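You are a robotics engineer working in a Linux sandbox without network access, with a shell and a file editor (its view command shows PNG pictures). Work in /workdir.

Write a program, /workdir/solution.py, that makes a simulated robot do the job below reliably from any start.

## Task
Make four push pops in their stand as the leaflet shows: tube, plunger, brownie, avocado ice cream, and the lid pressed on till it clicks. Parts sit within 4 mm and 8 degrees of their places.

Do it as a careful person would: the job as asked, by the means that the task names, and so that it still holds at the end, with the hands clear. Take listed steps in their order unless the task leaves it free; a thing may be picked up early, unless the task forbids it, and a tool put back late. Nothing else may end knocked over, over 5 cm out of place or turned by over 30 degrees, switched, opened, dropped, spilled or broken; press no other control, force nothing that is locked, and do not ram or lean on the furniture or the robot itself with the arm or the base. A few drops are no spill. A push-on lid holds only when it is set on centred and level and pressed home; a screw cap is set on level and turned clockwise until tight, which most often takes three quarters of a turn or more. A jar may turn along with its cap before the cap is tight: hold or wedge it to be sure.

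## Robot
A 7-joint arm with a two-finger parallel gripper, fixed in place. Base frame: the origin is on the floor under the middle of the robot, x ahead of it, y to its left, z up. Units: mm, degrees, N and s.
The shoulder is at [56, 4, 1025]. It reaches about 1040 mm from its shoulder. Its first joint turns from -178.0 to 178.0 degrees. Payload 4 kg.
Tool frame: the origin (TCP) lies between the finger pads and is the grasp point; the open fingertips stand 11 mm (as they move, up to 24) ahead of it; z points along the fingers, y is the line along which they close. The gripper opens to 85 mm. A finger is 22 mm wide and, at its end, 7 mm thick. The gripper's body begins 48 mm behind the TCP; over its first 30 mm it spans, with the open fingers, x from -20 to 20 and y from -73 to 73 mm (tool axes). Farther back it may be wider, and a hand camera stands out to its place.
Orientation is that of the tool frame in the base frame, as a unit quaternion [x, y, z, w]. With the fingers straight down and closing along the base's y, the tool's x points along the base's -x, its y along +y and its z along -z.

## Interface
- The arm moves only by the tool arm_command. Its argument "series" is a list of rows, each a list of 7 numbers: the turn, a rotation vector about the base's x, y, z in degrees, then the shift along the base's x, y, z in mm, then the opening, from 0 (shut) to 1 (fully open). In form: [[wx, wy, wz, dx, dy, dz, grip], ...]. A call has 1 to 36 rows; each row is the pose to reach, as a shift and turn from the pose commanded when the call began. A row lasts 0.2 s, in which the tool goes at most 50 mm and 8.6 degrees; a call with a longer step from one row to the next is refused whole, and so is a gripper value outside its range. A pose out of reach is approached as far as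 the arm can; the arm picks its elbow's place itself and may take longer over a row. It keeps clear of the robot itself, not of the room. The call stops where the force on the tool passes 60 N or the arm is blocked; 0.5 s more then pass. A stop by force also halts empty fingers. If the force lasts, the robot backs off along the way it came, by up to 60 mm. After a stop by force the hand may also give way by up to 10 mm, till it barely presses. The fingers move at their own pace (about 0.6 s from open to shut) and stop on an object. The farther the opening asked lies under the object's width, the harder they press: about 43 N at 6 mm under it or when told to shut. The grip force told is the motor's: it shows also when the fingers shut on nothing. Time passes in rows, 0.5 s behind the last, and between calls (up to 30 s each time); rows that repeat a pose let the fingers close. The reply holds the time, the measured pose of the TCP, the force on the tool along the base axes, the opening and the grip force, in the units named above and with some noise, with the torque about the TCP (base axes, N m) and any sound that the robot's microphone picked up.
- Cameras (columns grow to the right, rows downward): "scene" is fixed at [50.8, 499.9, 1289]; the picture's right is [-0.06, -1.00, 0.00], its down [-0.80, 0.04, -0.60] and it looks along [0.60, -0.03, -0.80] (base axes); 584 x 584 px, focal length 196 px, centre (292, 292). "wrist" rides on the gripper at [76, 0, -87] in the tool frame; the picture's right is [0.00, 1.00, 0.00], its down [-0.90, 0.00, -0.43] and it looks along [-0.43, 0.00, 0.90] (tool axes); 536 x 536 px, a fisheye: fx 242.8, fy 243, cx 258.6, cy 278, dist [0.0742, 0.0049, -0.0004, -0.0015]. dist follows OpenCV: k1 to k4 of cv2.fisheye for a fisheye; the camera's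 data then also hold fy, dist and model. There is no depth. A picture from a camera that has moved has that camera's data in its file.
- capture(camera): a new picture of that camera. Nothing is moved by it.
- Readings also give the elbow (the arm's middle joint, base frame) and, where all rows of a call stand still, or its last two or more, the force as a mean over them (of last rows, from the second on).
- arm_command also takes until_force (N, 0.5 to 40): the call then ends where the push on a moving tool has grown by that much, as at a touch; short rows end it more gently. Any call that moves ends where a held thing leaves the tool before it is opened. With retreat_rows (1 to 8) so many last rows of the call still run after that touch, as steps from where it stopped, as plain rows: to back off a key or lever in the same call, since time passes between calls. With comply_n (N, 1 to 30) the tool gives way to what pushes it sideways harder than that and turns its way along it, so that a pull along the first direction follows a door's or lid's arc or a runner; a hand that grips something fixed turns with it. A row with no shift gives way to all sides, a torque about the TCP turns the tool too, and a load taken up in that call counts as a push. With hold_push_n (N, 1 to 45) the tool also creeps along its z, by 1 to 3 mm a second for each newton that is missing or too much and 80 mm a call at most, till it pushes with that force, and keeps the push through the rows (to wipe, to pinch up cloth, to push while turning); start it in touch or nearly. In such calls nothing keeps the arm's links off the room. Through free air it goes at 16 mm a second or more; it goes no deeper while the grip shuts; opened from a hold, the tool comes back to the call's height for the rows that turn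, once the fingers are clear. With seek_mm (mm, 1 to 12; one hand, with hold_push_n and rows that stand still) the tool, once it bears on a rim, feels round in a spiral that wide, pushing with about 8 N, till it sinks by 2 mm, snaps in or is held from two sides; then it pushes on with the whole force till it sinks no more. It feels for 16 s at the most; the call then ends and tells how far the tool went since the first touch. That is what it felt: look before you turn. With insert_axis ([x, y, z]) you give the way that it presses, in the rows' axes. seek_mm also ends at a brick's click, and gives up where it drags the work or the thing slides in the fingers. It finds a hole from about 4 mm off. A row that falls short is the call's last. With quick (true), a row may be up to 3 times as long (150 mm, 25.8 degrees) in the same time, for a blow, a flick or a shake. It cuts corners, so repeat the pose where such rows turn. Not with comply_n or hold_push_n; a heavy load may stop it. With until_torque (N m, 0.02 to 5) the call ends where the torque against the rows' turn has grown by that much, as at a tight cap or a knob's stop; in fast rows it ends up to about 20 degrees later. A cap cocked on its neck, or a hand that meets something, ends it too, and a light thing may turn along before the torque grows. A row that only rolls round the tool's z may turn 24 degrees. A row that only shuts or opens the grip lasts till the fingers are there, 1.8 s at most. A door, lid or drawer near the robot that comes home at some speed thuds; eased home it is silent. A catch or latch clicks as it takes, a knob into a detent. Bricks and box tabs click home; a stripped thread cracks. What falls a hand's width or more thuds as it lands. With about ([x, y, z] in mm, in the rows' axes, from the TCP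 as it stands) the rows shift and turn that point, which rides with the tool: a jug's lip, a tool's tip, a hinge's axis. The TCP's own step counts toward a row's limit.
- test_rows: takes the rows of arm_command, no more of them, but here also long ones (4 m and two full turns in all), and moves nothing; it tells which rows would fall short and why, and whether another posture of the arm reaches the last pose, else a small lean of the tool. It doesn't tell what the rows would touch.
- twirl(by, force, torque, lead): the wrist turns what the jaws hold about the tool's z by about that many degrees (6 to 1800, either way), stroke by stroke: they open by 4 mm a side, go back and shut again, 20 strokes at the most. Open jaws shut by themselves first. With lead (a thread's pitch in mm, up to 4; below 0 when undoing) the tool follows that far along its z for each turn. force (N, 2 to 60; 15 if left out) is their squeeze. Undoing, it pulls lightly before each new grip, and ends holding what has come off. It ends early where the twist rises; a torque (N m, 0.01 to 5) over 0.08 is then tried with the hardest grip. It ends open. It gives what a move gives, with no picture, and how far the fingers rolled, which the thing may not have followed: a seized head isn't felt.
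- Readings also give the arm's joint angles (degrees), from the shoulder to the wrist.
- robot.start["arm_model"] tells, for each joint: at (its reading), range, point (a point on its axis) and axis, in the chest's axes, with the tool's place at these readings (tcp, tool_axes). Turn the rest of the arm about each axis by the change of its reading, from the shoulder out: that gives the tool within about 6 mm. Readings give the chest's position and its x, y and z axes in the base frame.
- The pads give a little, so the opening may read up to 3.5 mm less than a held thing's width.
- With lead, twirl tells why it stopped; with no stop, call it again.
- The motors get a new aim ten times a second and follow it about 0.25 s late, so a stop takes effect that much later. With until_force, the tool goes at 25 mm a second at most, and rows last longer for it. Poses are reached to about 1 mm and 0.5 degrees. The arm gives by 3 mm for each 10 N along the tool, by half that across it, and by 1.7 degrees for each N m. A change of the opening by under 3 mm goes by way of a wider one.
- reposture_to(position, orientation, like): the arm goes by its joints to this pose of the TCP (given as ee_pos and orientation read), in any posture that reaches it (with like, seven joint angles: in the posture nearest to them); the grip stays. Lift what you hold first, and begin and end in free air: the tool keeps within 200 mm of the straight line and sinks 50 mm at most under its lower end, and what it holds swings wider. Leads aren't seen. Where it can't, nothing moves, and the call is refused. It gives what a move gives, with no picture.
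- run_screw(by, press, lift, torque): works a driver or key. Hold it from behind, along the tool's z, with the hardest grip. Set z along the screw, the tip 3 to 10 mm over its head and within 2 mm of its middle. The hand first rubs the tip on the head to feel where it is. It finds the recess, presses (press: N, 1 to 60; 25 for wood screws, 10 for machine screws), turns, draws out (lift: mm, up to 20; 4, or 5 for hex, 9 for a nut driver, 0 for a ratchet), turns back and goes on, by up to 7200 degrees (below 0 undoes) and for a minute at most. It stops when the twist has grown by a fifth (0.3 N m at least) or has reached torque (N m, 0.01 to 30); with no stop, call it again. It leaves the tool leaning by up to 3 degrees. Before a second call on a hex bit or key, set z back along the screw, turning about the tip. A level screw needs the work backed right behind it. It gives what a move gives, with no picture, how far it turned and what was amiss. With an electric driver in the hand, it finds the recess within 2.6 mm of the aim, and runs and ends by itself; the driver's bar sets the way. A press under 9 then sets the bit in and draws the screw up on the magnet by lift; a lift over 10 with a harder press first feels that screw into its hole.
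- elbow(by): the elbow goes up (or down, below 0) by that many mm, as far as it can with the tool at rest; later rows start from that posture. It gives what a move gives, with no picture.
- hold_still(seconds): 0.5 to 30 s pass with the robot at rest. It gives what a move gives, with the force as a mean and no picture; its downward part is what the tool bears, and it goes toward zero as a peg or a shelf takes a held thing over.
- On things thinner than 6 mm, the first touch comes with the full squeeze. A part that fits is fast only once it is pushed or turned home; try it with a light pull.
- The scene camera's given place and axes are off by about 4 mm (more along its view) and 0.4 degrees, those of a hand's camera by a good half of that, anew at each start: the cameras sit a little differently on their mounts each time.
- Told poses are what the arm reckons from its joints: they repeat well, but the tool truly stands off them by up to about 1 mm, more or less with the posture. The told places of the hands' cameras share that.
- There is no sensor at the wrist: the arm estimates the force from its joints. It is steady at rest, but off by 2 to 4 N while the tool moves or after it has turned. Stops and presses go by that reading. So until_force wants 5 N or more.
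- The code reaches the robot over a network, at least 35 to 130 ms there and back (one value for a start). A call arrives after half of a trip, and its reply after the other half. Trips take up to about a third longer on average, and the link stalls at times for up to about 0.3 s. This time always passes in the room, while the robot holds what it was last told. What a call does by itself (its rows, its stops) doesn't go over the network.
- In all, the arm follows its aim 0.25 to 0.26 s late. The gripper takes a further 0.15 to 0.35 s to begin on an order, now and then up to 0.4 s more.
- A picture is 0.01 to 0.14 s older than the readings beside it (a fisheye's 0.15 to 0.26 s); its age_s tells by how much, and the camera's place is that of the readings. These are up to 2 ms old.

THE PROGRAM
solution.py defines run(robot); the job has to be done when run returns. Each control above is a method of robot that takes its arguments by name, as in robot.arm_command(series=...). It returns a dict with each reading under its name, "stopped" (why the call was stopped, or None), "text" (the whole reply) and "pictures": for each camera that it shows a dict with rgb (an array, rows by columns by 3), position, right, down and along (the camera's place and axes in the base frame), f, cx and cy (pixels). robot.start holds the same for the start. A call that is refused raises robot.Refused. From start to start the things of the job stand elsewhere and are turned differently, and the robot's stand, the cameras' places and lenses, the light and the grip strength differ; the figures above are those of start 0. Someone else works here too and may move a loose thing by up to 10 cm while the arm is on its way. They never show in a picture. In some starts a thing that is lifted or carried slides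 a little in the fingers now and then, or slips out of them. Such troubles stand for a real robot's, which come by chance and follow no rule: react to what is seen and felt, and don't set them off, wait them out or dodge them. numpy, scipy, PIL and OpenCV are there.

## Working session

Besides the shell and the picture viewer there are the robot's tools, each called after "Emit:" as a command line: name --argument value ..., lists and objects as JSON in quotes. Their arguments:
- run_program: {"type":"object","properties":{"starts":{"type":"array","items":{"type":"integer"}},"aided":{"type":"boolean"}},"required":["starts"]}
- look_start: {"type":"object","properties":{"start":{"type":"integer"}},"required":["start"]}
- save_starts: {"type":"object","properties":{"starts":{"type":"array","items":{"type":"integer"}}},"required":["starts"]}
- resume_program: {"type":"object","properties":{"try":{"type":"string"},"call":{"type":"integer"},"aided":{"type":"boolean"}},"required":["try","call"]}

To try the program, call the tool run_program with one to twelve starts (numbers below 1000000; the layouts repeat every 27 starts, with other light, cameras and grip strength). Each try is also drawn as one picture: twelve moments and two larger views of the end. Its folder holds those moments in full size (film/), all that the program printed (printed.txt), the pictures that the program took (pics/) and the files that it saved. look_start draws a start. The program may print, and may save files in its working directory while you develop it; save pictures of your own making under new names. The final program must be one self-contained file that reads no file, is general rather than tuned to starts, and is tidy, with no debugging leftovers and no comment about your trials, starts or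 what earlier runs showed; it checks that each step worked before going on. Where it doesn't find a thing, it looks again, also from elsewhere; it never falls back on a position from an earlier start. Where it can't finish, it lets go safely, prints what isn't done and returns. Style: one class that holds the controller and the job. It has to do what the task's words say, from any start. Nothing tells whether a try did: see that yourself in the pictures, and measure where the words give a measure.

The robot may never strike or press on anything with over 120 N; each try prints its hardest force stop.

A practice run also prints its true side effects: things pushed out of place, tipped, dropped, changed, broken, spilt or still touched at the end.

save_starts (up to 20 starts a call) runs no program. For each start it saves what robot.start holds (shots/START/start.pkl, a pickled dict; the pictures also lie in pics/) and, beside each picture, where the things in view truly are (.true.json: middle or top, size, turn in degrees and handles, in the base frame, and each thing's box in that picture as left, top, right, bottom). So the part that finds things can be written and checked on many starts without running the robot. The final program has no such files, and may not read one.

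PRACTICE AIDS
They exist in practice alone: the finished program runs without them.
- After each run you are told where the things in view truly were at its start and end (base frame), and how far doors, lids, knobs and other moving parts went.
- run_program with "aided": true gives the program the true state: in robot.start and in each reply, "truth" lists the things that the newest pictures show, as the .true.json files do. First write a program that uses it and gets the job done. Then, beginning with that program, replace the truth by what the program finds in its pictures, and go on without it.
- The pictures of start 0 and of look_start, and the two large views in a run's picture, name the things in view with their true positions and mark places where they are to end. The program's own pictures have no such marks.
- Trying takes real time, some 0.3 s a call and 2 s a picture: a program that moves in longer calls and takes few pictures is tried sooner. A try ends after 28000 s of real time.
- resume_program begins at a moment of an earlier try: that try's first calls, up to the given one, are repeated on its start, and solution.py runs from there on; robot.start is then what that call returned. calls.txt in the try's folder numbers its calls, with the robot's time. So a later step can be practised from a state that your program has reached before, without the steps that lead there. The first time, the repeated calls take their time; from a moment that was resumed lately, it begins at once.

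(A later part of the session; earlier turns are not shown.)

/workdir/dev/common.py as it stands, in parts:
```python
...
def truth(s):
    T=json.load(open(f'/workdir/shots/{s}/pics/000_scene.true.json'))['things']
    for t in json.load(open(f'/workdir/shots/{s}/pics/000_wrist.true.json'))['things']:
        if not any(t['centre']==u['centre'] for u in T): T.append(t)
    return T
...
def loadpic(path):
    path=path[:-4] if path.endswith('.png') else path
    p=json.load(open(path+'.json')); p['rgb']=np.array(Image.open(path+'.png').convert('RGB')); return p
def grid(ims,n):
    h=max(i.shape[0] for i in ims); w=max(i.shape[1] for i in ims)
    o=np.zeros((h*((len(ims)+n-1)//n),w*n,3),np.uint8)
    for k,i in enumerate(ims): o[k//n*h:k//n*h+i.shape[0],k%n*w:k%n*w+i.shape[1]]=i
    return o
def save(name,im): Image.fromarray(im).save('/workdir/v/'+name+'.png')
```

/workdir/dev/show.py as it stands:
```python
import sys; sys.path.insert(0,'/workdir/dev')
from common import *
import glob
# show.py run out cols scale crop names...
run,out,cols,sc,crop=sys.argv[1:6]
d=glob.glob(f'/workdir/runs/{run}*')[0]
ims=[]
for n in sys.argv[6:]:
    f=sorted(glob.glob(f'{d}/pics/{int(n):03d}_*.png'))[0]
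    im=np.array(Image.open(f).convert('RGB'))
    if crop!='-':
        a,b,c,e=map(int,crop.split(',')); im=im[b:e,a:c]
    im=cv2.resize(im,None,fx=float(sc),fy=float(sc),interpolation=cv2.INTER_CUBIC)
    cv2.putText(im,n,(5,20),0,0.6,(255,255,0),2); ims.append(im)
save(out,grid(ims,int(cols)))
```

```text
torque: [0.44, -0.64, -0.85]
width: 85.3
gripper_force: 0.0
joint angles: [-23.3, 35.6, 21.4, 65.5, -12.3, 81.1, 33.1]
elbow: [284.7, -103.1, 1365.1]
out of reach, approached as far as the arm can: row 1
chest position: [0.0, -0.1, 1024.6]
chest axes: [[1.0, 0.0, 0.0], [0.0, 1.0, 0.0], [0.0, 0.0, 1.0]]
t: 33.5
ee_pos: [375.4, -280.6, 1005.2]
orientation: [-0.499, 0.867, -0.001, 0.0]
wrist_force: [-1.4, -3.0, -1.0]
torque: [0.37, -0.49, -0.39]
width: 85.3
gripper_force: 0.1
joint angles: [-11.9, 20.1, 41.4, 94.2, -14.0, 70.9, -63.9]
elbow: [203.8, -38.1, 1418.8]
out of reach, approached as far as the arm can: row 1
chest position: [0.0, -0.1, 1024.6]
chest axes: [[1.0, 0.0, 0.0], [0.0, 1.0, 0.0], [0.0, 0.0, 1.0]]
t: 37.0
ee_pos: [355.0, -90.3, 1004.7]
orientation: [-0.341, 0.94, 0.0, 0.0]
wrist_force: [-0.3, -1.5, -0.9]
torque: [0.17, -0.29, -0.36]
width: 85.3
gripper_force: 0.1
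joint angles: [17.6, 2.6, 36.9, 112.5, -1.8, 65.4, -120.2]
elbow: [84.0, 1.1, 1445.0]
out of reach, approached as far as the arm can: row 1
chest position: [0.0, -0.1, 1024.6]
chest axes: [[1.0, 0.0, 0.0], [0.0, 1.0, 0.0], [0.0, 0.0, 1.0]]
t: 40.7
ee_pos: [335.2, 99.7, 1004.9]
orientation: [-0.573, 0.82, -0.001, 0.0]
wrist_force: [-0.7, -1.9, -1.8]
torque: [0.28, -0.41, -0.48]
width: 85.3
gripper_force: 0.0
joint angles: [35.6, 0.5, 16.0, 114.1, 0.0, 65.4, -129.7]
elbow: [67.8, -0.9, 1446.2]
out of reach, approached as far as the arm can: row 1
chest position: [0.0, -0.1, 1024.6]
chest axes: [[1.0, 0.0, 0.0], [0.0, 1.0, 0.0], [0.0, 0.0, 1.0]]
t: 48.4
ee_pos: [485.1, 26.0, 949.9]
orientation: [-0.706, 0.708, -0.001, 0.002]
wrist_force: [-2.0, -1.8, -0.5]
torque: [0.27, -0.7, -0.7]
width: 85.3
gripper_force: 0.0
joint angles: [15.0, 21.4, 16.1, 99.2, -6.8, 60.1, -86.7]
elbow: [211.0, 35.2, 1416.0]
out of reach, approached as far as the arm can: row 1
chest position: [0.0, -0.1, 1024.6]
chest axes: [[1.0, 0.0, 0.0], [0.0, 1.0, 0.0], [0.0, 0.0, 1.0]]
16 [(-17, -17), (24, 24), (32, 15), (19, 19), (21, 21), (51, 41), (37, 37), (16, 16), (16, 16)] [ 0.1  0.  -0.1]

start 3: the program ran to its end; ended at 50 s after 41 calls; force stops 0; side effects: none; picture: runs/008_start3/film.png
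truly, at the start (base frame, mm): push pop stand middle [535.0, -200.0, 786.0], turned -90.0 degrees; push pop tube middle [291.0, -19.0, 777.0], turned -105.0 degrees; plunger middle [297.0, -253.0, 752.0], turned 27.0 degrees; brownie round middle [306.0, -354.0, 751.0], turned -102.0 degrees; avocado ice cream round middle [423.0, -602.0, 755.0], turned -31.0 degrees; push pop tube middle [398.0, -13.0, 777.0], turned -17.0 degrees; plunger middle [436.0, -133.0, 752.0], turned -8.0 degrees; brownie round middle [452.0, -505.0, 755.0], turned 120.0 degrees; avocado ice cream round middle [353.0, -586.0, 755.0], turned 100.0 degrees; push pop tube middle [477.0, 14.0, 777.0], turned -102.0 degrees; plunger middle [439.0, -272.0, 752.0], turned 95.0 degrees; brownie round middle [649.0, -303.0, 751.0], turned -49.0 degrees; avocado ice cream round middle [519.0, -481.0, 759.0], turned 72.0 degrees; push pop tube middle [595.0, 22.0, 777.0], turned -92.0 degrees; plunger middle [380.0, -309.0, 780.0], turned -90.0 degrees; brownie round middle [733.0, -444.0, 751.0], turned -161.0 degrees
truly, at the end (base frame, mm): push pop stand middle [535.0, -200.0, 786.0], turned -90.0 degrees; push pop tube middle [291.0, -19.0, 777.0], turned -105.0 degrees; plunger middle [297.0, -253.0, 752.0], turned 27.0 degrees; brownie round middle [306.0, -354.0, 751.0], turned -102.0 degrees; avocado ice cream round middle [423.0, -602.0, 755.0], turned -31.0 degrees; push pop tube middle [398.0, -13.0, 777.0], turned -17.0 degrees; plunger middle [436.0, -133.0, 752.0], turned -8.0 degrees; brownie round middle [452.0, -505.0, 755.0], turned 120.0 degrees; avocado ice cream round middle [353.0, -586.0, 755.0], turned 100.0 degrees; push pop tube middle [477.0, 14.0, 777.0], turned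 -102.0 degrees; plunger middle [439.0, -272.0, 752.0], turned 95.0 degrees; brownie round middle [649.0, -303.0, 751.0], turned -49.0 degrees; avocado ice cream round middle [519.0, -481.0, 759.0], turned 72.0 degrees; push pop tube middle [595.0, 22.0, 777.0], turned -92.0 degrees; plunger middle [380.0, -309.0, 780.0], turned -90.0 degrees; brownie round middle [733.0, -444.0, 751.0], turned -161.0 degrees
8, 76.1, 19.9]
elbow: [266.1, -3.9, 1392.0]
out of reach, approached as far as the arm can: row 1
chest position: [0.0, -0.1, 1024.9]
chest axes: [[1.0, 0.0, 0.0], [0.0, 1.0, 0.0], [0.0, 0.0, 1.0]]
t: 24.7
ee_pos: [555.1, -300.3, 1004.9]
orientation: [1.0, -0.001, -0.001, 0.0]
wrist_force: [1.0, 2.1, 2.0]
torque: [-0.18, 0.36, 0.19]
width: 85.1
gripper_force: 0.2
joint angles: [-21.5, 40.0, 21.7, 57.7, -13.8, 84.6, 39.7]
elbow: [311.0, -105.0, 1346.1]
out of reach, approached as far as the arm can: row 1
chest position: [0.0, -0.1, 1024.9]
chest axes: [[1.0, 0.0, 0.0], [0.0, 1.0, 0.0], [0.0, 0.0, 1.0]]
t: 27.9
ee_pos: [563.5, -451.5, 1004.8]
orientation: [0.997, -0.083, 0.001, 0.0]
wrist_force: [2.9, 3.8, 2.0]
torque: [-0.38, 0.6, 0.23]
width: 85.1
gripper_force: 0.1
joint angles: [-41.6, 65.7, 21.2, 1.8, -20.9, 112.5, 32.8]
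elbow: [343.9, -260.2, 1196.1]
out of reach, approached as far as the arm can: row 4 (row 4: joint 4 at its end (1 is at the shoulder); short by 9.0 mm and 1.0 degrees)
joints allow a turn about the tool's z of: [210.0, -140.0]
chest position: [0.0, -0.1, 1024.9]
chest axes: [[1.0, 0.0, 0.0], [0.0, 1.0, 0.0], [0.0, 0.0, 1.0]]
t: 28.8
ee_pos: [563.8, -451.1, 1004.8]
orientation: [0.997, -0.082, 0.001, 0.0]
wrist_force: [2.9, 3.5, 2.2]
torque: [-0.39, 0.78, 0.29]
width: 85.1
gripper_force: 0.1
joint angles: [-41.6, 65.7, 21.2, 1.8, -20.9, 112.5, 32.8]
elbow: [343.9, -260.2, 1196.1]
out of reach, approached as far as the arm can: row 1
chest position: [0.0, -0.1, 1024.9]
chest axes: [[1.0, 0.0, 0.0], [0.0, 1.0, 0.0], [0.0, 0.0, 1.0]]
t: 35.0
ee_pos: [424.1, -421.2, 1004.8]
orientation: [-0.505, 0.863, 0.0, -0.001]
wrist_force: [0.2, 0.2, 0.9]
torque: [0.06, 0.09, 0.07]
width: 85.1
gripper_force: 0.0
joint angles: [-38.6, 36.4, 21.2, 64.2, -12.5, 81.4, -61.5]
elbow: [253.0, -161.0, 1362.0]
out of reach, approached as far as the arm can: row 1
chest position: [0.0, -0.1, 1024.9]
chest axes: [[1.0, 0.0, 0.0], [0.0, 1.0, 0.0], [0.0, 0.0, 1.0]]
t: 38.8
ee_pos: [403.6, -231.4, 1004.5]
orientation: [-0.347, 0.938, -0.001, 0.0]
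wrist_force: [0.9, 1.7, 0.0]
torque: [-0.09, 0.12, 0.04]
width: 85.1
gripper_force: 0.0
joint angles: [-14.9, 17.2, 25.6, 95.3, -7.8, 69.2, -97.2]
elbow: [181.0, -38.0, 1426.2]
out of reach, approached as far as the arm can: row 1
chest position: [0.0, -0.1, 1024.9]
chest axes: [[1.0, 0.0, 0.0], [0.0, 1.0, 0.0], [0.0, 0.0, 1.0]]
16 [(-49, -19), (-34, -13), (20, 20), (22, 22), (21, 21), (42, 21), (26, 26)] [-0.9  9.6 -0.6]

start 4: the program ran to its end; ended at 52 s after 41 calls; force stops 0; side effects: none; picture: runs/008_start4/film.png
truly, at the start (base frame, mm): push pop stand middle [435.0, -200.0, 786.0], turned -90.0 degrees; push pop tube middle [237.0, 8.0, 777.0], turned -94.0 degrees; plunger middle [213.0, -133.0, 752.0], turned -176.0 degrees; brownie round middle [413.0, -458.0, 755.0], turned 108.0 degrees; avocado ice cream round middle [282.0, -586.0, 755.0], turned 117.0 degrees; push pop tube middle [342.0, 13.0, 777.0], turned -77.0 degrees; plunger middle [229.0, -184.0, 752.0], turned -43.0 degrees; brownie round middle [539.0, -338.0, 751.0], turned -119.0 degrees; avocado ice cream round middle [435.0, -529.0, 759.0], turned 8.0 degrees; push pop tube middle [443.0, 94.0, 777.0], turned -175.0 degrees; plunger middle [279.0, -90.0, 780.0], turned -63.0 degrees; brownie round middle [343.0, -202.0, 751.0], turned -84.0 degrees; avocado ice cream round middle [412.0, -589.0, 755.0], turned -98.0 degrees; push pop tube middle [448.0, 9.0, 777.0], turned -91.0 degrees; plunger middle [319.0, -357.0, 752.0], turned 142.0 degrees; brownie round middle [522.0, -492.0, 755.0], turned 66.0 degrees
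truly, at the end (base frame, mm): push pop stand middle [435.0, -200.0, 786.0], turned -90.0 degrees; push pop tube middle [237.0, 8.0, 777.0], turned -94.0 degrees; plunger middle [213.0, -133.0, 752.0], turned -176.0 degrees; brownie round middle [413.0, -458.0, 755.0], turned 108.0 degrees; avocado ice cream round middle [282.0, -586.0, 755.0], turned 117.0 degrees; push pop tube middle [342.0, 13.0, 777.0], turned -77.0 degrees; plunger middle [229.0, -184.0, 752.0], turned -43.0 degrees; brownie round middle [539.0, -338.0, 751.0], turned -119.0 degrees; push pop tube middle [443.0, 94.0, 777.0], turned -175.0 degrees; plunger middle [279.0, -90.0, 780.0], turned -63.0 degrees; brownie round middle [343.0, -202.0, 751.0], turned -84.0 degrees; push pop tube middle [448.0, 9.0, 777.0], turned -91.0 degrees; plunger middle [319.0, -357.0, 752.0], turned 142.0 degrees; brownie round middle [522.0, -492.0, 755.0], turned 66.0 degrees; avocado ice cream round middle [669.0, -564.0, 755.0], turned -71.0 degrees; push pop lid middle [248.0, 98.0, 749.0], turned -88.0 degrees
0.001, -0.001]
wrist_force: [0.3, 1.3, 4.4]
torque: [0.02, 0.51, 0.42]
width: 85.1
gripper_force: 0.1
joint angles: [-50.2, 28.0, -20.7, 90.2, 10.7, 63.9, 116.8]
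elbow: [180.9, -153.9, 1396.9]
out of reach, approached as far as the arm can: row 1
chest position: [-0.0, -0.1, 1024.7]
chest axes: [[1.0, 0.0, 0.0], [0.0, 1.0, 0.0], [0.0, 0.0, 1.0]]
t: 18.8
ee_pos: [454.9, 90.3, 1004.8]
orientation: [0.985, 0.175, 0.0, 0.0]
wrist_force: [0.8, 2.1, 5.8]
torque: [0.01, 0.57, 0.48]
width: 85.1
gripper_force: 0.1
joint angles: [16.2, 15.4, 4.5, 96.3, -1.2, 68.3, 8.7]
elbow: [170.0, 26.0, 1429.9]
out of reach, approached as far as the arm can: row 1
chest position: [-0.0, -0.1, 1024.7]
chest axes: [[1.0, 0.0, 0.0], [0.0, 1.0, 0.0], [0.0, 0.0, 1.0]]
t: 25.7
ee_pos: [454.6, -300.0, 1005.4]
orientation: [1.0, 0.001, 0.001, -0.002]
wrist_force: [1.1, 2.2, 6.0]
torque: [-0.15, 0.67, 0.46]
width: 85.1
gripper_force: 0.1
joint angles: [-26.1, 27.6, 18.5, 78.7, -8.9, 75.1, 45.0]
elbow: [233.9, -91.9, 1397.0]
out of reach, approached as far as the arm can: row 1
chest position: [-0.0, -0.1, 1024.7]
chest axes: [[1.0, 0.0, 0.0], [0.0, 1.0, 0.0], [0.0, 0.0, 1.0]]
t: 29.3
ee_pos: [465.0, -460.1, 1004.8]
orientation: [0.996, -0.085, -0.001, 0.0]
wrist_force: [1.2, 1.5, 5.8]
torque: [0.05, 0.79, 0.57]
width: 85.1
gripper_force: 0.1
joint angles: [-41.4, 45.6, 20.0, 46.4, -14.1, 89.8, 45.9]
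elbow: [282.9, -203.8, 1317.1]
out of reach, approached as far as the arm can: row 1
chest position: [-0.0, -0.1, 1024.7]
chest axes: [[1.0, 0.0, 0.0], [0.0, 1.0, 0.0], [0.0, 0.0, 1.0]]
t: 35.5
ee_pos: [324.9, -429.8, 1005.1]
orientation: [-0.499, 0.866, -0.001, 0.001]
wrist_force: [1.1, 0.0, 2.2]
torque: [0.22, 0.29, 0.3]
width: 85.1
gripper_force: 0.2
joint angles: [-40.8, 29.9, 29.8, 77.1, -14.8, 76.8, -49.4]
elbow: [217.0, -144.0, 1387.7]
out of reach, approached as far as the arm can: row 1
chest position: [-0.0, -0.1, 1024.7]
chest axes: [[1.0, 0.0, 0.0], [0.0, 1.0, 0.0], [0.0, 0.0, 1.0]]
t: 39.5
ee_pos: [304.6, -240.4, 1004.6]
orientation: [-0.341, 0.94, 0.001, -0.001]
wrist_force: [1.5, -0.1, 2.6]
torque: [0.2, 0.38, 0.21]
width: 85.1
gripper_force: 0.1
joint angles: [-16.0, 7.9, 32.9, 107.1, -4.6, 66.4, -89.6]
elbow: [117.1, -23.0, 1441.1]
out of reach, approached as far as the arm can: row 1
chest position: [-0.0, -0.1, 1024.7]
chest axes: [[1.0, 0.0, 0.0], [0.0, 1.0, 0.0], [0.0, 0.0, 1.0]]
16 [(-36, -36), (-49, -21), (39, 4), (18, 18), (20, 20), (47, 30), (33, 33)] [ 0.2  0.5 -0.4]

start 5: the program ran to its end; ended at 57 s after 40 calls; force stops 0; side effects: none; picture: runs/008_start5/film.png
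truly, at the start (base frame, mm): push pop stand middle [520.0, 308.0, 786.0], turned -45.0 degrees; push pop tube middle [241.0, 317.0, 777.0], turned -23.0 degrees; plunger middle [322.0, 285.0, 780.0], turned -46.0 degrees; brownie round middle [627.0, 56.0, 755.0], turned 100.0 degrees; avocado ice cream round middle [516.0, 180.0, 755.0], turned 42.0 degrees; push pop tube middle [470.0, 632.0, 777.0], turned 32.0 degrees; plunger middle [372.0, 232.0, 780.0], turned -46.0 degrees; brownie round middle [855.0, 257.0, 751.0], turned -164.0 degrees; avocado ice cream round middle [706.0, 134.0, 759.0], turned 66.0 degrees; push pop tube middle [347.0, 463.0, 777.0], turned -97.0 degrees; plunger middle [382.0, 165.0, 770.0], turned -72.0 degrees; brownie round middle [563.0, -56.0, 751.0], turned 48.0 degrees; avocado ice cream round middle [667.0, -101.0, 755.0], turned 110.0 degrees; push pop tube middle [524.0, 436.0, 777.0], turned 58.0 degrees; plunger middle [344.0, 352.0, 752.0], turned 59.0 degrees; brownie round middle [882.0, 150.0, 751.0], turned 144.0 degrees
truly, at the end (base frame, mm): push pop stand middle [520.0, 308.0, 786.0], turned -45.0 degrees; push pop tube middle [241.0, 317.0, 777.0], turned -23.0 degrees; plunger middle [322.0, 285.0, 780.0], turned -46.0 degrees; brownie round middle [627.0, 56.0, 755.0], turned 100.0 degrees; avocado ice cream round middle [516.0, 180.0, 755.0], turned 42.0 degrees; push pop tube middle [470.0, 632.0, 777.0], turned 32.0 degrees; plunger middle [372.0, 232.0, 780.0], turned -46.0 degrees; brownie round middle [855.0, 257.0, 751.0], turned -164.0 degrees; avocado ice cream round middle [706.0, 134.0, 759.0], turned 66.0 degrees; push pop tube middle [347.0, 463.0, 777.0], turned -97.0 degrees; plunger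 middle [382.0, 165.0, 770.0], turned -72.0 degrees; brownie round middle [563.0, -56.0, 751.0], turned 48.0 degrees; avocado ice cream round middle [667.0, -101.0, 755.0], turned 110.0 degrees; push pop tube middle [524.0, 436.0, 777.0], turned 58.0 degrees; plunger middle [344.0, 352.0, 752.0], turned 59.0 degrees; avocado ice cream round middle [817.0, 55.0, 755.0], turned -157.0 degrees
[  71.   39.   81.   71.  -39.   98. -140.] [  41.   24.   14.   70.   -6.   87. -135.]
t: 11.4
ee_pos: [470.6, 258.9, 1079.4]
orientation: [0.925, 0.381, -0.002, 0.003]
wrist_force: [-0.8, 0.5, 1.2]
torque: [0.09, 0.21, 0.07]
width: 85.2
gripper_force: 0.1
joint angles: [22.6, 25.3, -16.2, 68.8, 7.1, 87.1, 7.1]
elbow: [226.9, 63.1, 1406.1]
out of reach, approached as far as the arm can: row 1
chest position: [0.2, 0.1, 1024.9]
chest axes: [[1.0, 0.0, 0.0], [0.0, 1.0, 0.0], [0.0, 0.0, 1.0]]
t: 17.2
ee_pos: [573.8, 254.8, 950.1]
orientation: [0.384, 0.923, 0.001, 0.001]
wrist_force: [0.9, 0.5, 0.0]
torque: [-0.15, 0.2, 0.08]
width: 85.2
gripper_force: 0.1
joint angles: [20.2, 40.8, -12.2, 65.7, 8.4, 74.1, 103.0]
elbow: [319.3, 89.8, 1344.2]
out of reach, approached as far as the arm can: row 1
chest position: [0.2, 0.1, 1024.9]
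chest axes: [[1.0, 0.0, 0.0], [0.0, 1.0, 0.0], [0.0, 0.0, 1.0]]
t: 34.0
ee_pos: [722.8, 144.9, 1004.2]
orientation: [0.953, 0.302, 0.004, 0.003]
wrist_force: [-1.2, 1.4, -1.3]
torque: [-0.05, -0.01, 0.08]
width: 85.2
gripper_force: 0.2
joint angles: [14.3, 65.6, 72.2, 2.6, -70.8, 113.2, 23.6]
elbow: [436.0, 86.1, 1192.9]
out of reach, approached as far as the arm can: row 1
chest position: [0.2, 0.1, 1024.9]
chest axes: [[1.0, 0.0, 0.0], [0.0, 1.0, 0.0], [0.0, 0.0, 1.0]]
t: 42.1
ee_pos: [605.1, 67.5, 1005.4]
orientation: [0.793, -0.609, -0.002, 0.001]
wrist_force: [-0.6, 0.4, 1.8]
torque: [0.12, -0.04, 0.01]
width: 85.2
gripper_force: 0.0
joint angles: [18.1, 35.5, 21.7, 65.8, -12.6, 81.1, -73.1]
elbow: [296.1, 71.0, 1366.0]
out of reach, approached as far as the arm can: row 1
chest position: [0.2, 0.1, 1024.9]
chest axes: [[1.0, 0.0, 0.0], [0.0, 1.0, 0.0], [0.0, 0.0, 1.0]]
t: 45.9
ee_pos: [456.4, 187.7, 1004.8]
orientation: [-0.676, 0.737, 0.002, 0.001]
wrist_force: [1.3, 0.8, 1.3]
torque: [-0.15, 0.28, 0.07]
width: 85.2
gripper_force: 0.1
joint angles: [42.7, 20.5, 24.9, 90.6, -9.2, 71.0, -111.2]
elbow: [173.9, 96.9, 1417.9]
out of reach, approached as far as the arm can: row 1
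chest position: [0.2, 0.1, 1024.9]
chest axes: [[1.0, 0.0, 0.0], [0.0, 1.0, 0.0], [0.0, 0.0, 1.0]]
16 [(-16, -16), (-33, -12), (72, 72), (88, 22), (25, 25)] [-0.1  0.9  0.3]

start 8: the program ran to its end; ended at 50 s after 41 calls; force stops 0; side effects: none; picture: runs/008_start8/film.png
truly, at the start (base frame, mm): push pop stand middle [435.0, -200.0, 786.0], turned -90.0 degrees; push pop tube middle [325.0, 24.0, 777.0], turned -96.0 degrees; plunger middle [249.0, -37.0, 752.0], turned -65.0 degrees; brownie round middle [212.0, -268.0, 751.0], turned -76.0 degrees; avocado ice cream round middle [490.0, -535.0, 759.0], turned -142.0 degrees; push pop tube middle [506.0, 17.0, 777.0], turned 142.0 degrees; plunger middle [232.0, -142.0, 752.0], turned -153.0 degrees; brownie round middle [341.0, -458.0, 755.0], turned -33.0 degrees; avocado ice cream round middle [262.0, -433.0, 759.0], turned 175.0 degrees; push pop tube middle [420.0, 32.0, 777.0], turned 76.0 degrees; plunger middle [340.0, -135.0, 759.0], turned 93.0 degrees; brownie round middle [472.0, -428.0, 755.0], turned 3.0 degrees; avocado ice cream round middle [297.0, -591.0, 755.0], turned -136.0 degrees; push pop tube middle [539.0, -103.0, 777.0], turned 1.0 degrees; plunger middle [273.0, -339.0, 776.0], turned -171.0 degrees; brownie round middle [401.0, -591.0, 751.0], turned -135.0 degrees
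truly, at the end (base frame, mm): push pop stand middle [435.0, -200.0, 786.0], turned -90.0 degrees; push pop tube middle [325.0, 24.0, 777.0], turned -96.0 degrees; plunger middle [249.0, -37.0, 752.0], turned -65.0 degrees; brownie round middle [212.0, -268.0, 751.0], turned -76.0 degrees; push pop tube middle [506.0, 17.0, 777.0], turned 142.0 degrees; plunger middle [232.0, -142.0, 752.0], turned -153.0 degrees; brownie round middle [341.0, -458.0, 755.0], turned -33.0 degrees; avocado ice cream round middle [262.0, -433.0, 759.0], turned 175.0 degrees; push pop tube middle [420.0, 32.0, 777.0], turned 76.0 degrees; plunger middle [340.0, -135.0, 759.0], turned 93.0 degrees; brownie round middle [472.0, -428.0, 755.0], turned 3.0 degrees; avocado ice cream round middle [297.0, -591.0, 755.0], turned -136.0 degrees; push pop tube middle [539.0, -103.0, 777.0], turned 1.0 degrees; plunger middle [273.0, -339.0, 776.0], turned -171.0 degrees; avocado ice cream round middle [646.0, -486.0, 755.0], turned -113.0 degrees; push pop lid middle [243.0, 49.0, 749.0], turned -96.0 degrees
_force: [-2.8, -2.2, -1.9]
torque: [0.41, -0.62, 0.68]
width: 85.2
gripper_force: 0.1
joint angles: [11.1, 17.1, 33.9, 96.5, -10.2, 69.5, 25.1]
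elbow: [186.0, 18.1, 1425.8]
out of reach, approached as far as the arm can: row 1
chest position: [-0.1, -0.1, 1024.7]
chest axes: [[1.0, 0.0, 0.0], [0.0, 1.0, 0.0], [0.0, 0.0, 1.0]]
t: 23.8
ee_pos: [454.6, -300.3, 1005.2]
orientation: [1.0, -0.001, 0.0, 0.0]
wrist_force: [-0.6, -2.4, -1.5]
torque: [0.38, -0.16, 0.72]
width: 85.2
gripper_force: 0.0
joint angles: [-22.2, 28.1, 24.7, 78.9, -11.8, 75.5, 47.2]
elbow: [244.0, -81.0, 1394.9]
out of reach, approached as far as the arm can: row 1
chest position: [-0.1, -0.1, 1024.7]
chest axes: [[1.0, 0.0, 0.0], [0.0, 1.0, 0.0], [0.0, 0.0, 1.0]]
t: 27.8
ee_pos: [464.8, -460.0, 1004.9]
orientation: [0.996, -0.086, -0.001, -0.001]
wrist_force: [-1.9, -2.8, -0.6]
torque: [0.41, -0.53, 0.74]
width: 85.2
gripper_force: 0.1
joint angles: [-46.2, 45.2, 7.1, 46.1, -5.0, 89.0, 41.4]
elbow: [262.9, -220.1, 1321.0]
out of reach, approached as far as the arm can: row 1
chest position: [-0.1, -0.1, 1024.7]
chest axes: [[1.0, 0.0, 0.0], [0.0, 1.0, 0.0], [0.0, 0.0, 1.0]]
t: 33.7
ee_pos: [325.2, -430.1, 1004.7]
orientation: [-0.5, 0.866, -0.001, 0.0]
wrist_force: [-1.0, -0.8, -0.6]
torque: [0.18, -0.24, 0.25]
width: 85.2
gripper_force: 0.0
joint angles: [-48.6, 28.7, 16.5, 76.7, -8.1, 75.6, -54.9]
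elbow: [191.0, -156.0, 1392.9]
out of reach, approached as far as the arm can: row 1
chest position: [-0.1, -0.1, 1024.7]
chest axes: [[1.0, 0.0, 0.0], [0.0, 1.0, 0.0], [0.0, 0.0, 1.0]]
t: 37.5
ee_pos: [304.5, -240.4, 1004.9]
orientation: [-0.343, 0.939, -0.001, -0.002]
wrist_force: [-1.4, -0.3, 0.6]
torque: [0.08, -0.16, 0.3]
width: 85.2
gripper_force: 0.1
joint angles: [-28.7, 7.4, 17.9, 106.8, -2.2, 66.1, -92.4]
elbow: [106.0, -31.8, 1442.0]
out of reach, approached as far as the arm can: row 1
chest position: [-0.1, -0.1, 1024.7]
chest axes: [[1.0, 0.0, 0.0], [0.0, 1.0, 0.0], [0.0, 0.0, 1.0]]
t: 44.6
ee_pos: [285.6, 149.2, 1004.7]
orientation: [-0.676, 0.737, -0.001, 0.0]
wrist_force: [-2.0, -2.5, -1.6]
torque: [0.29, -0.45, 0.41]
width: 85.2
gripper_force: 0.1
joint angles: [5.8, -1.6, -26.6, 116.0, -0.6, 65.3, -127.1]
elbow: [46.1, -7.0, 1444.9]
out of reach, approached as far as the arm can: row 1
chest position: [-0.1, -0.1, 1024.7]
chest axes: [[1.0, 0.0, 0.0], [0.0, 1.0, 0.0], [0.0, 0.0, 1.0]]
16 [(50, 41), (47, 34), (34, 25), (25, 7), (31, 16), (18, 18), (-27, -27)] [ 0.   0.8 -0.2]
```

```bash
cd /workdir
cd dev; python3 - <<'E'
from common import *
import glob
ims=[]
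for s in (0,1,2,3,4,5,6,8,13,15,22,23):
    f=sorted(glob.glob(f'../runs/008_start{s}/pics/*wrist.png'))
    im=loadpic(f[1])['rgb'][40:340,30:500].copy(); cv2.putText(im,str(s),(5,20),0,.7,(0,255,255),2); ims.append(im)
save('a',grid(ims,4))
E
```

```text
(no output)
```

View /workdir/v/a.png

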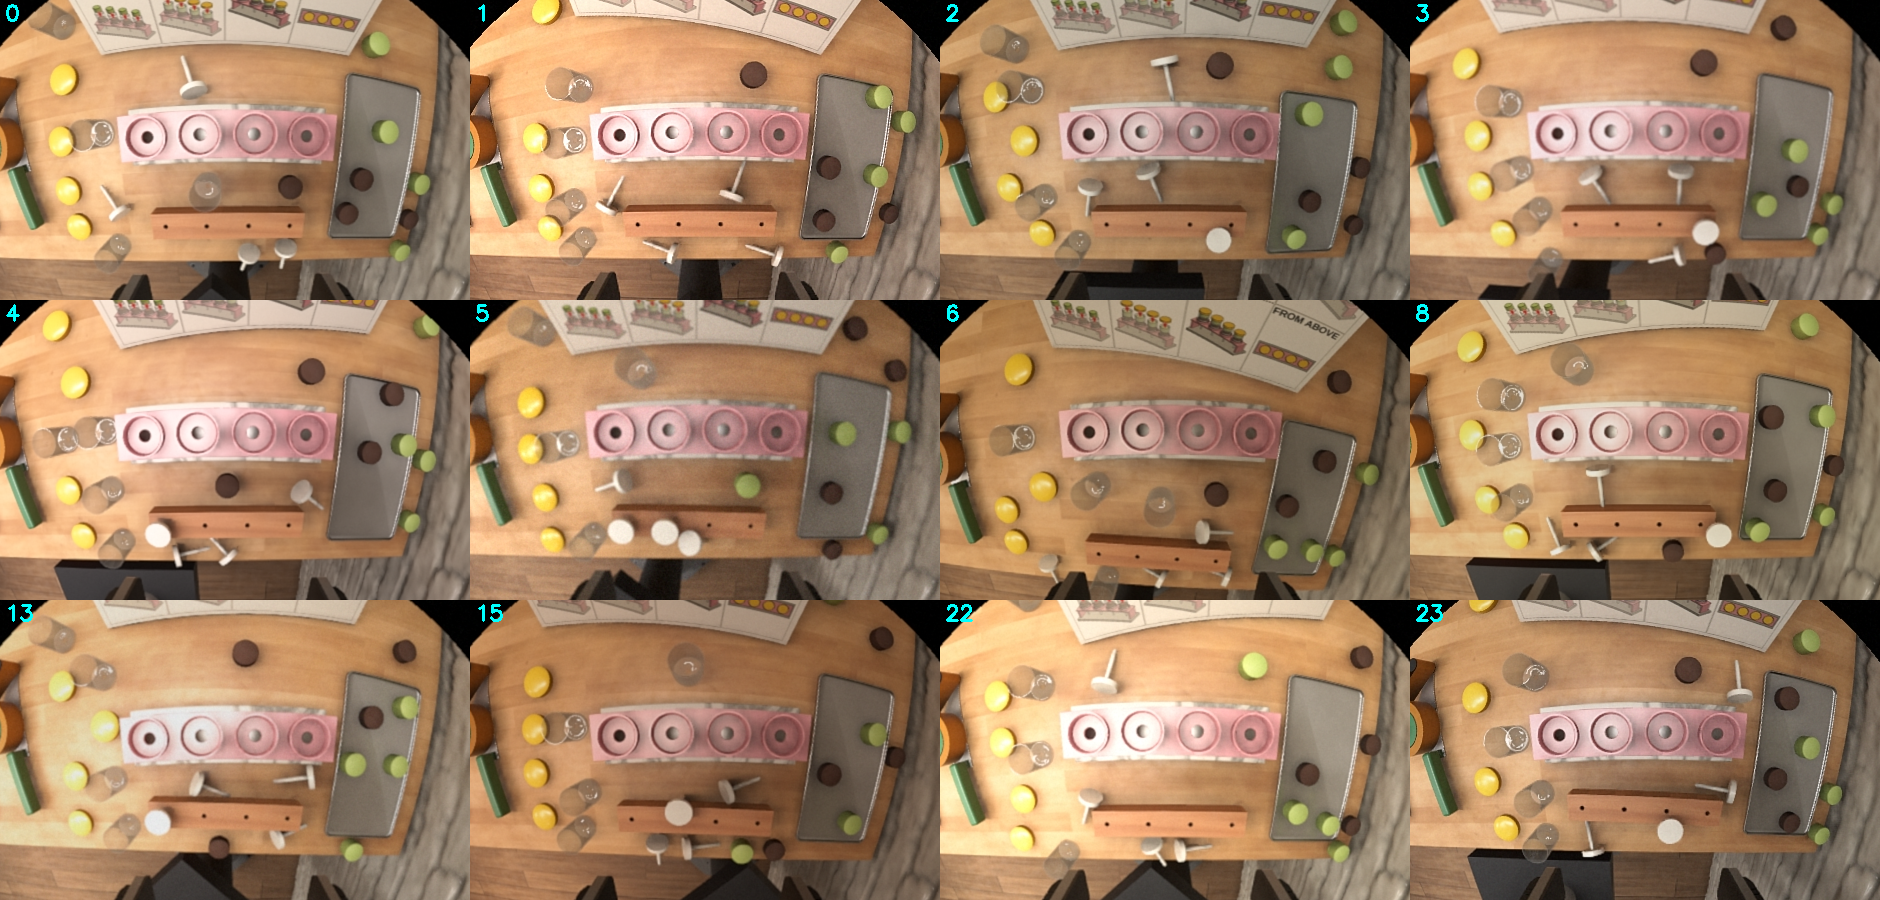

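```bash
cd /workdir/dev; python3 - <<'E'
from common import *
import glob
def feats(rgb):
    L=np.log(cv2.GaussianBlur(rgb.astype(np.float32),(0,0),.8)+10)
    return L[...,0]-L[...,2], L[...,1]-(L[...,0]+L[...,2])/2, L.mean(-1)
ims=[]
for f,crop in ((sorted(glob.glob('../runs/008_start13/pics/*wrist.png'))[9],(110,40,410,300)),(sorted(glob.glob('../runs/008_start5/pics/*wrist.png'))[9],(110,40,410,300)),('../runs/005_start10/pics/028_wrist.png',(185,220,335,390)),('../runs/005_start10/pics/073_wrist.png',(185,200,385,370))):
    rgb=loadpic(f)['rgb']; w,g,l=feats(rgb)
    F=np.dstack([w,g*1.5,l])
    gx=cv2.Sobel(F,-1,1,0)/8; gy=cv2.Sobel(F,-1,0,1)/8
    a,b,c=[cv2.GaussianBlur(x.sum(-1),(0,0),.7) for x in (gx*gx,gy*gy,gx*gy)]
    print(np.sqrt(np.median((a+b)[60:300,100:400])))
    e=np.hypot(a-b,2*c)/(a+b+.015**2)
    x0,y0,x1,y1=crop
    for im in (rgb,w*255,g*400+100,e*255):
        im=np.clip(im,0,255).astype(np.uint8)[y0:y1,x0:x1]
        if im.ndim==2: im=np.dstack([im]*3)
        s=340/im.shape[0]; ims.append(cv2.resize(im,None,fx=s,fy=s,interpolation=cv2.INTER_CUBIC))
save('a',grid(ims,4))
E
```

```text
0.019949919
0.025353888
0.013410367
0.013592032
```

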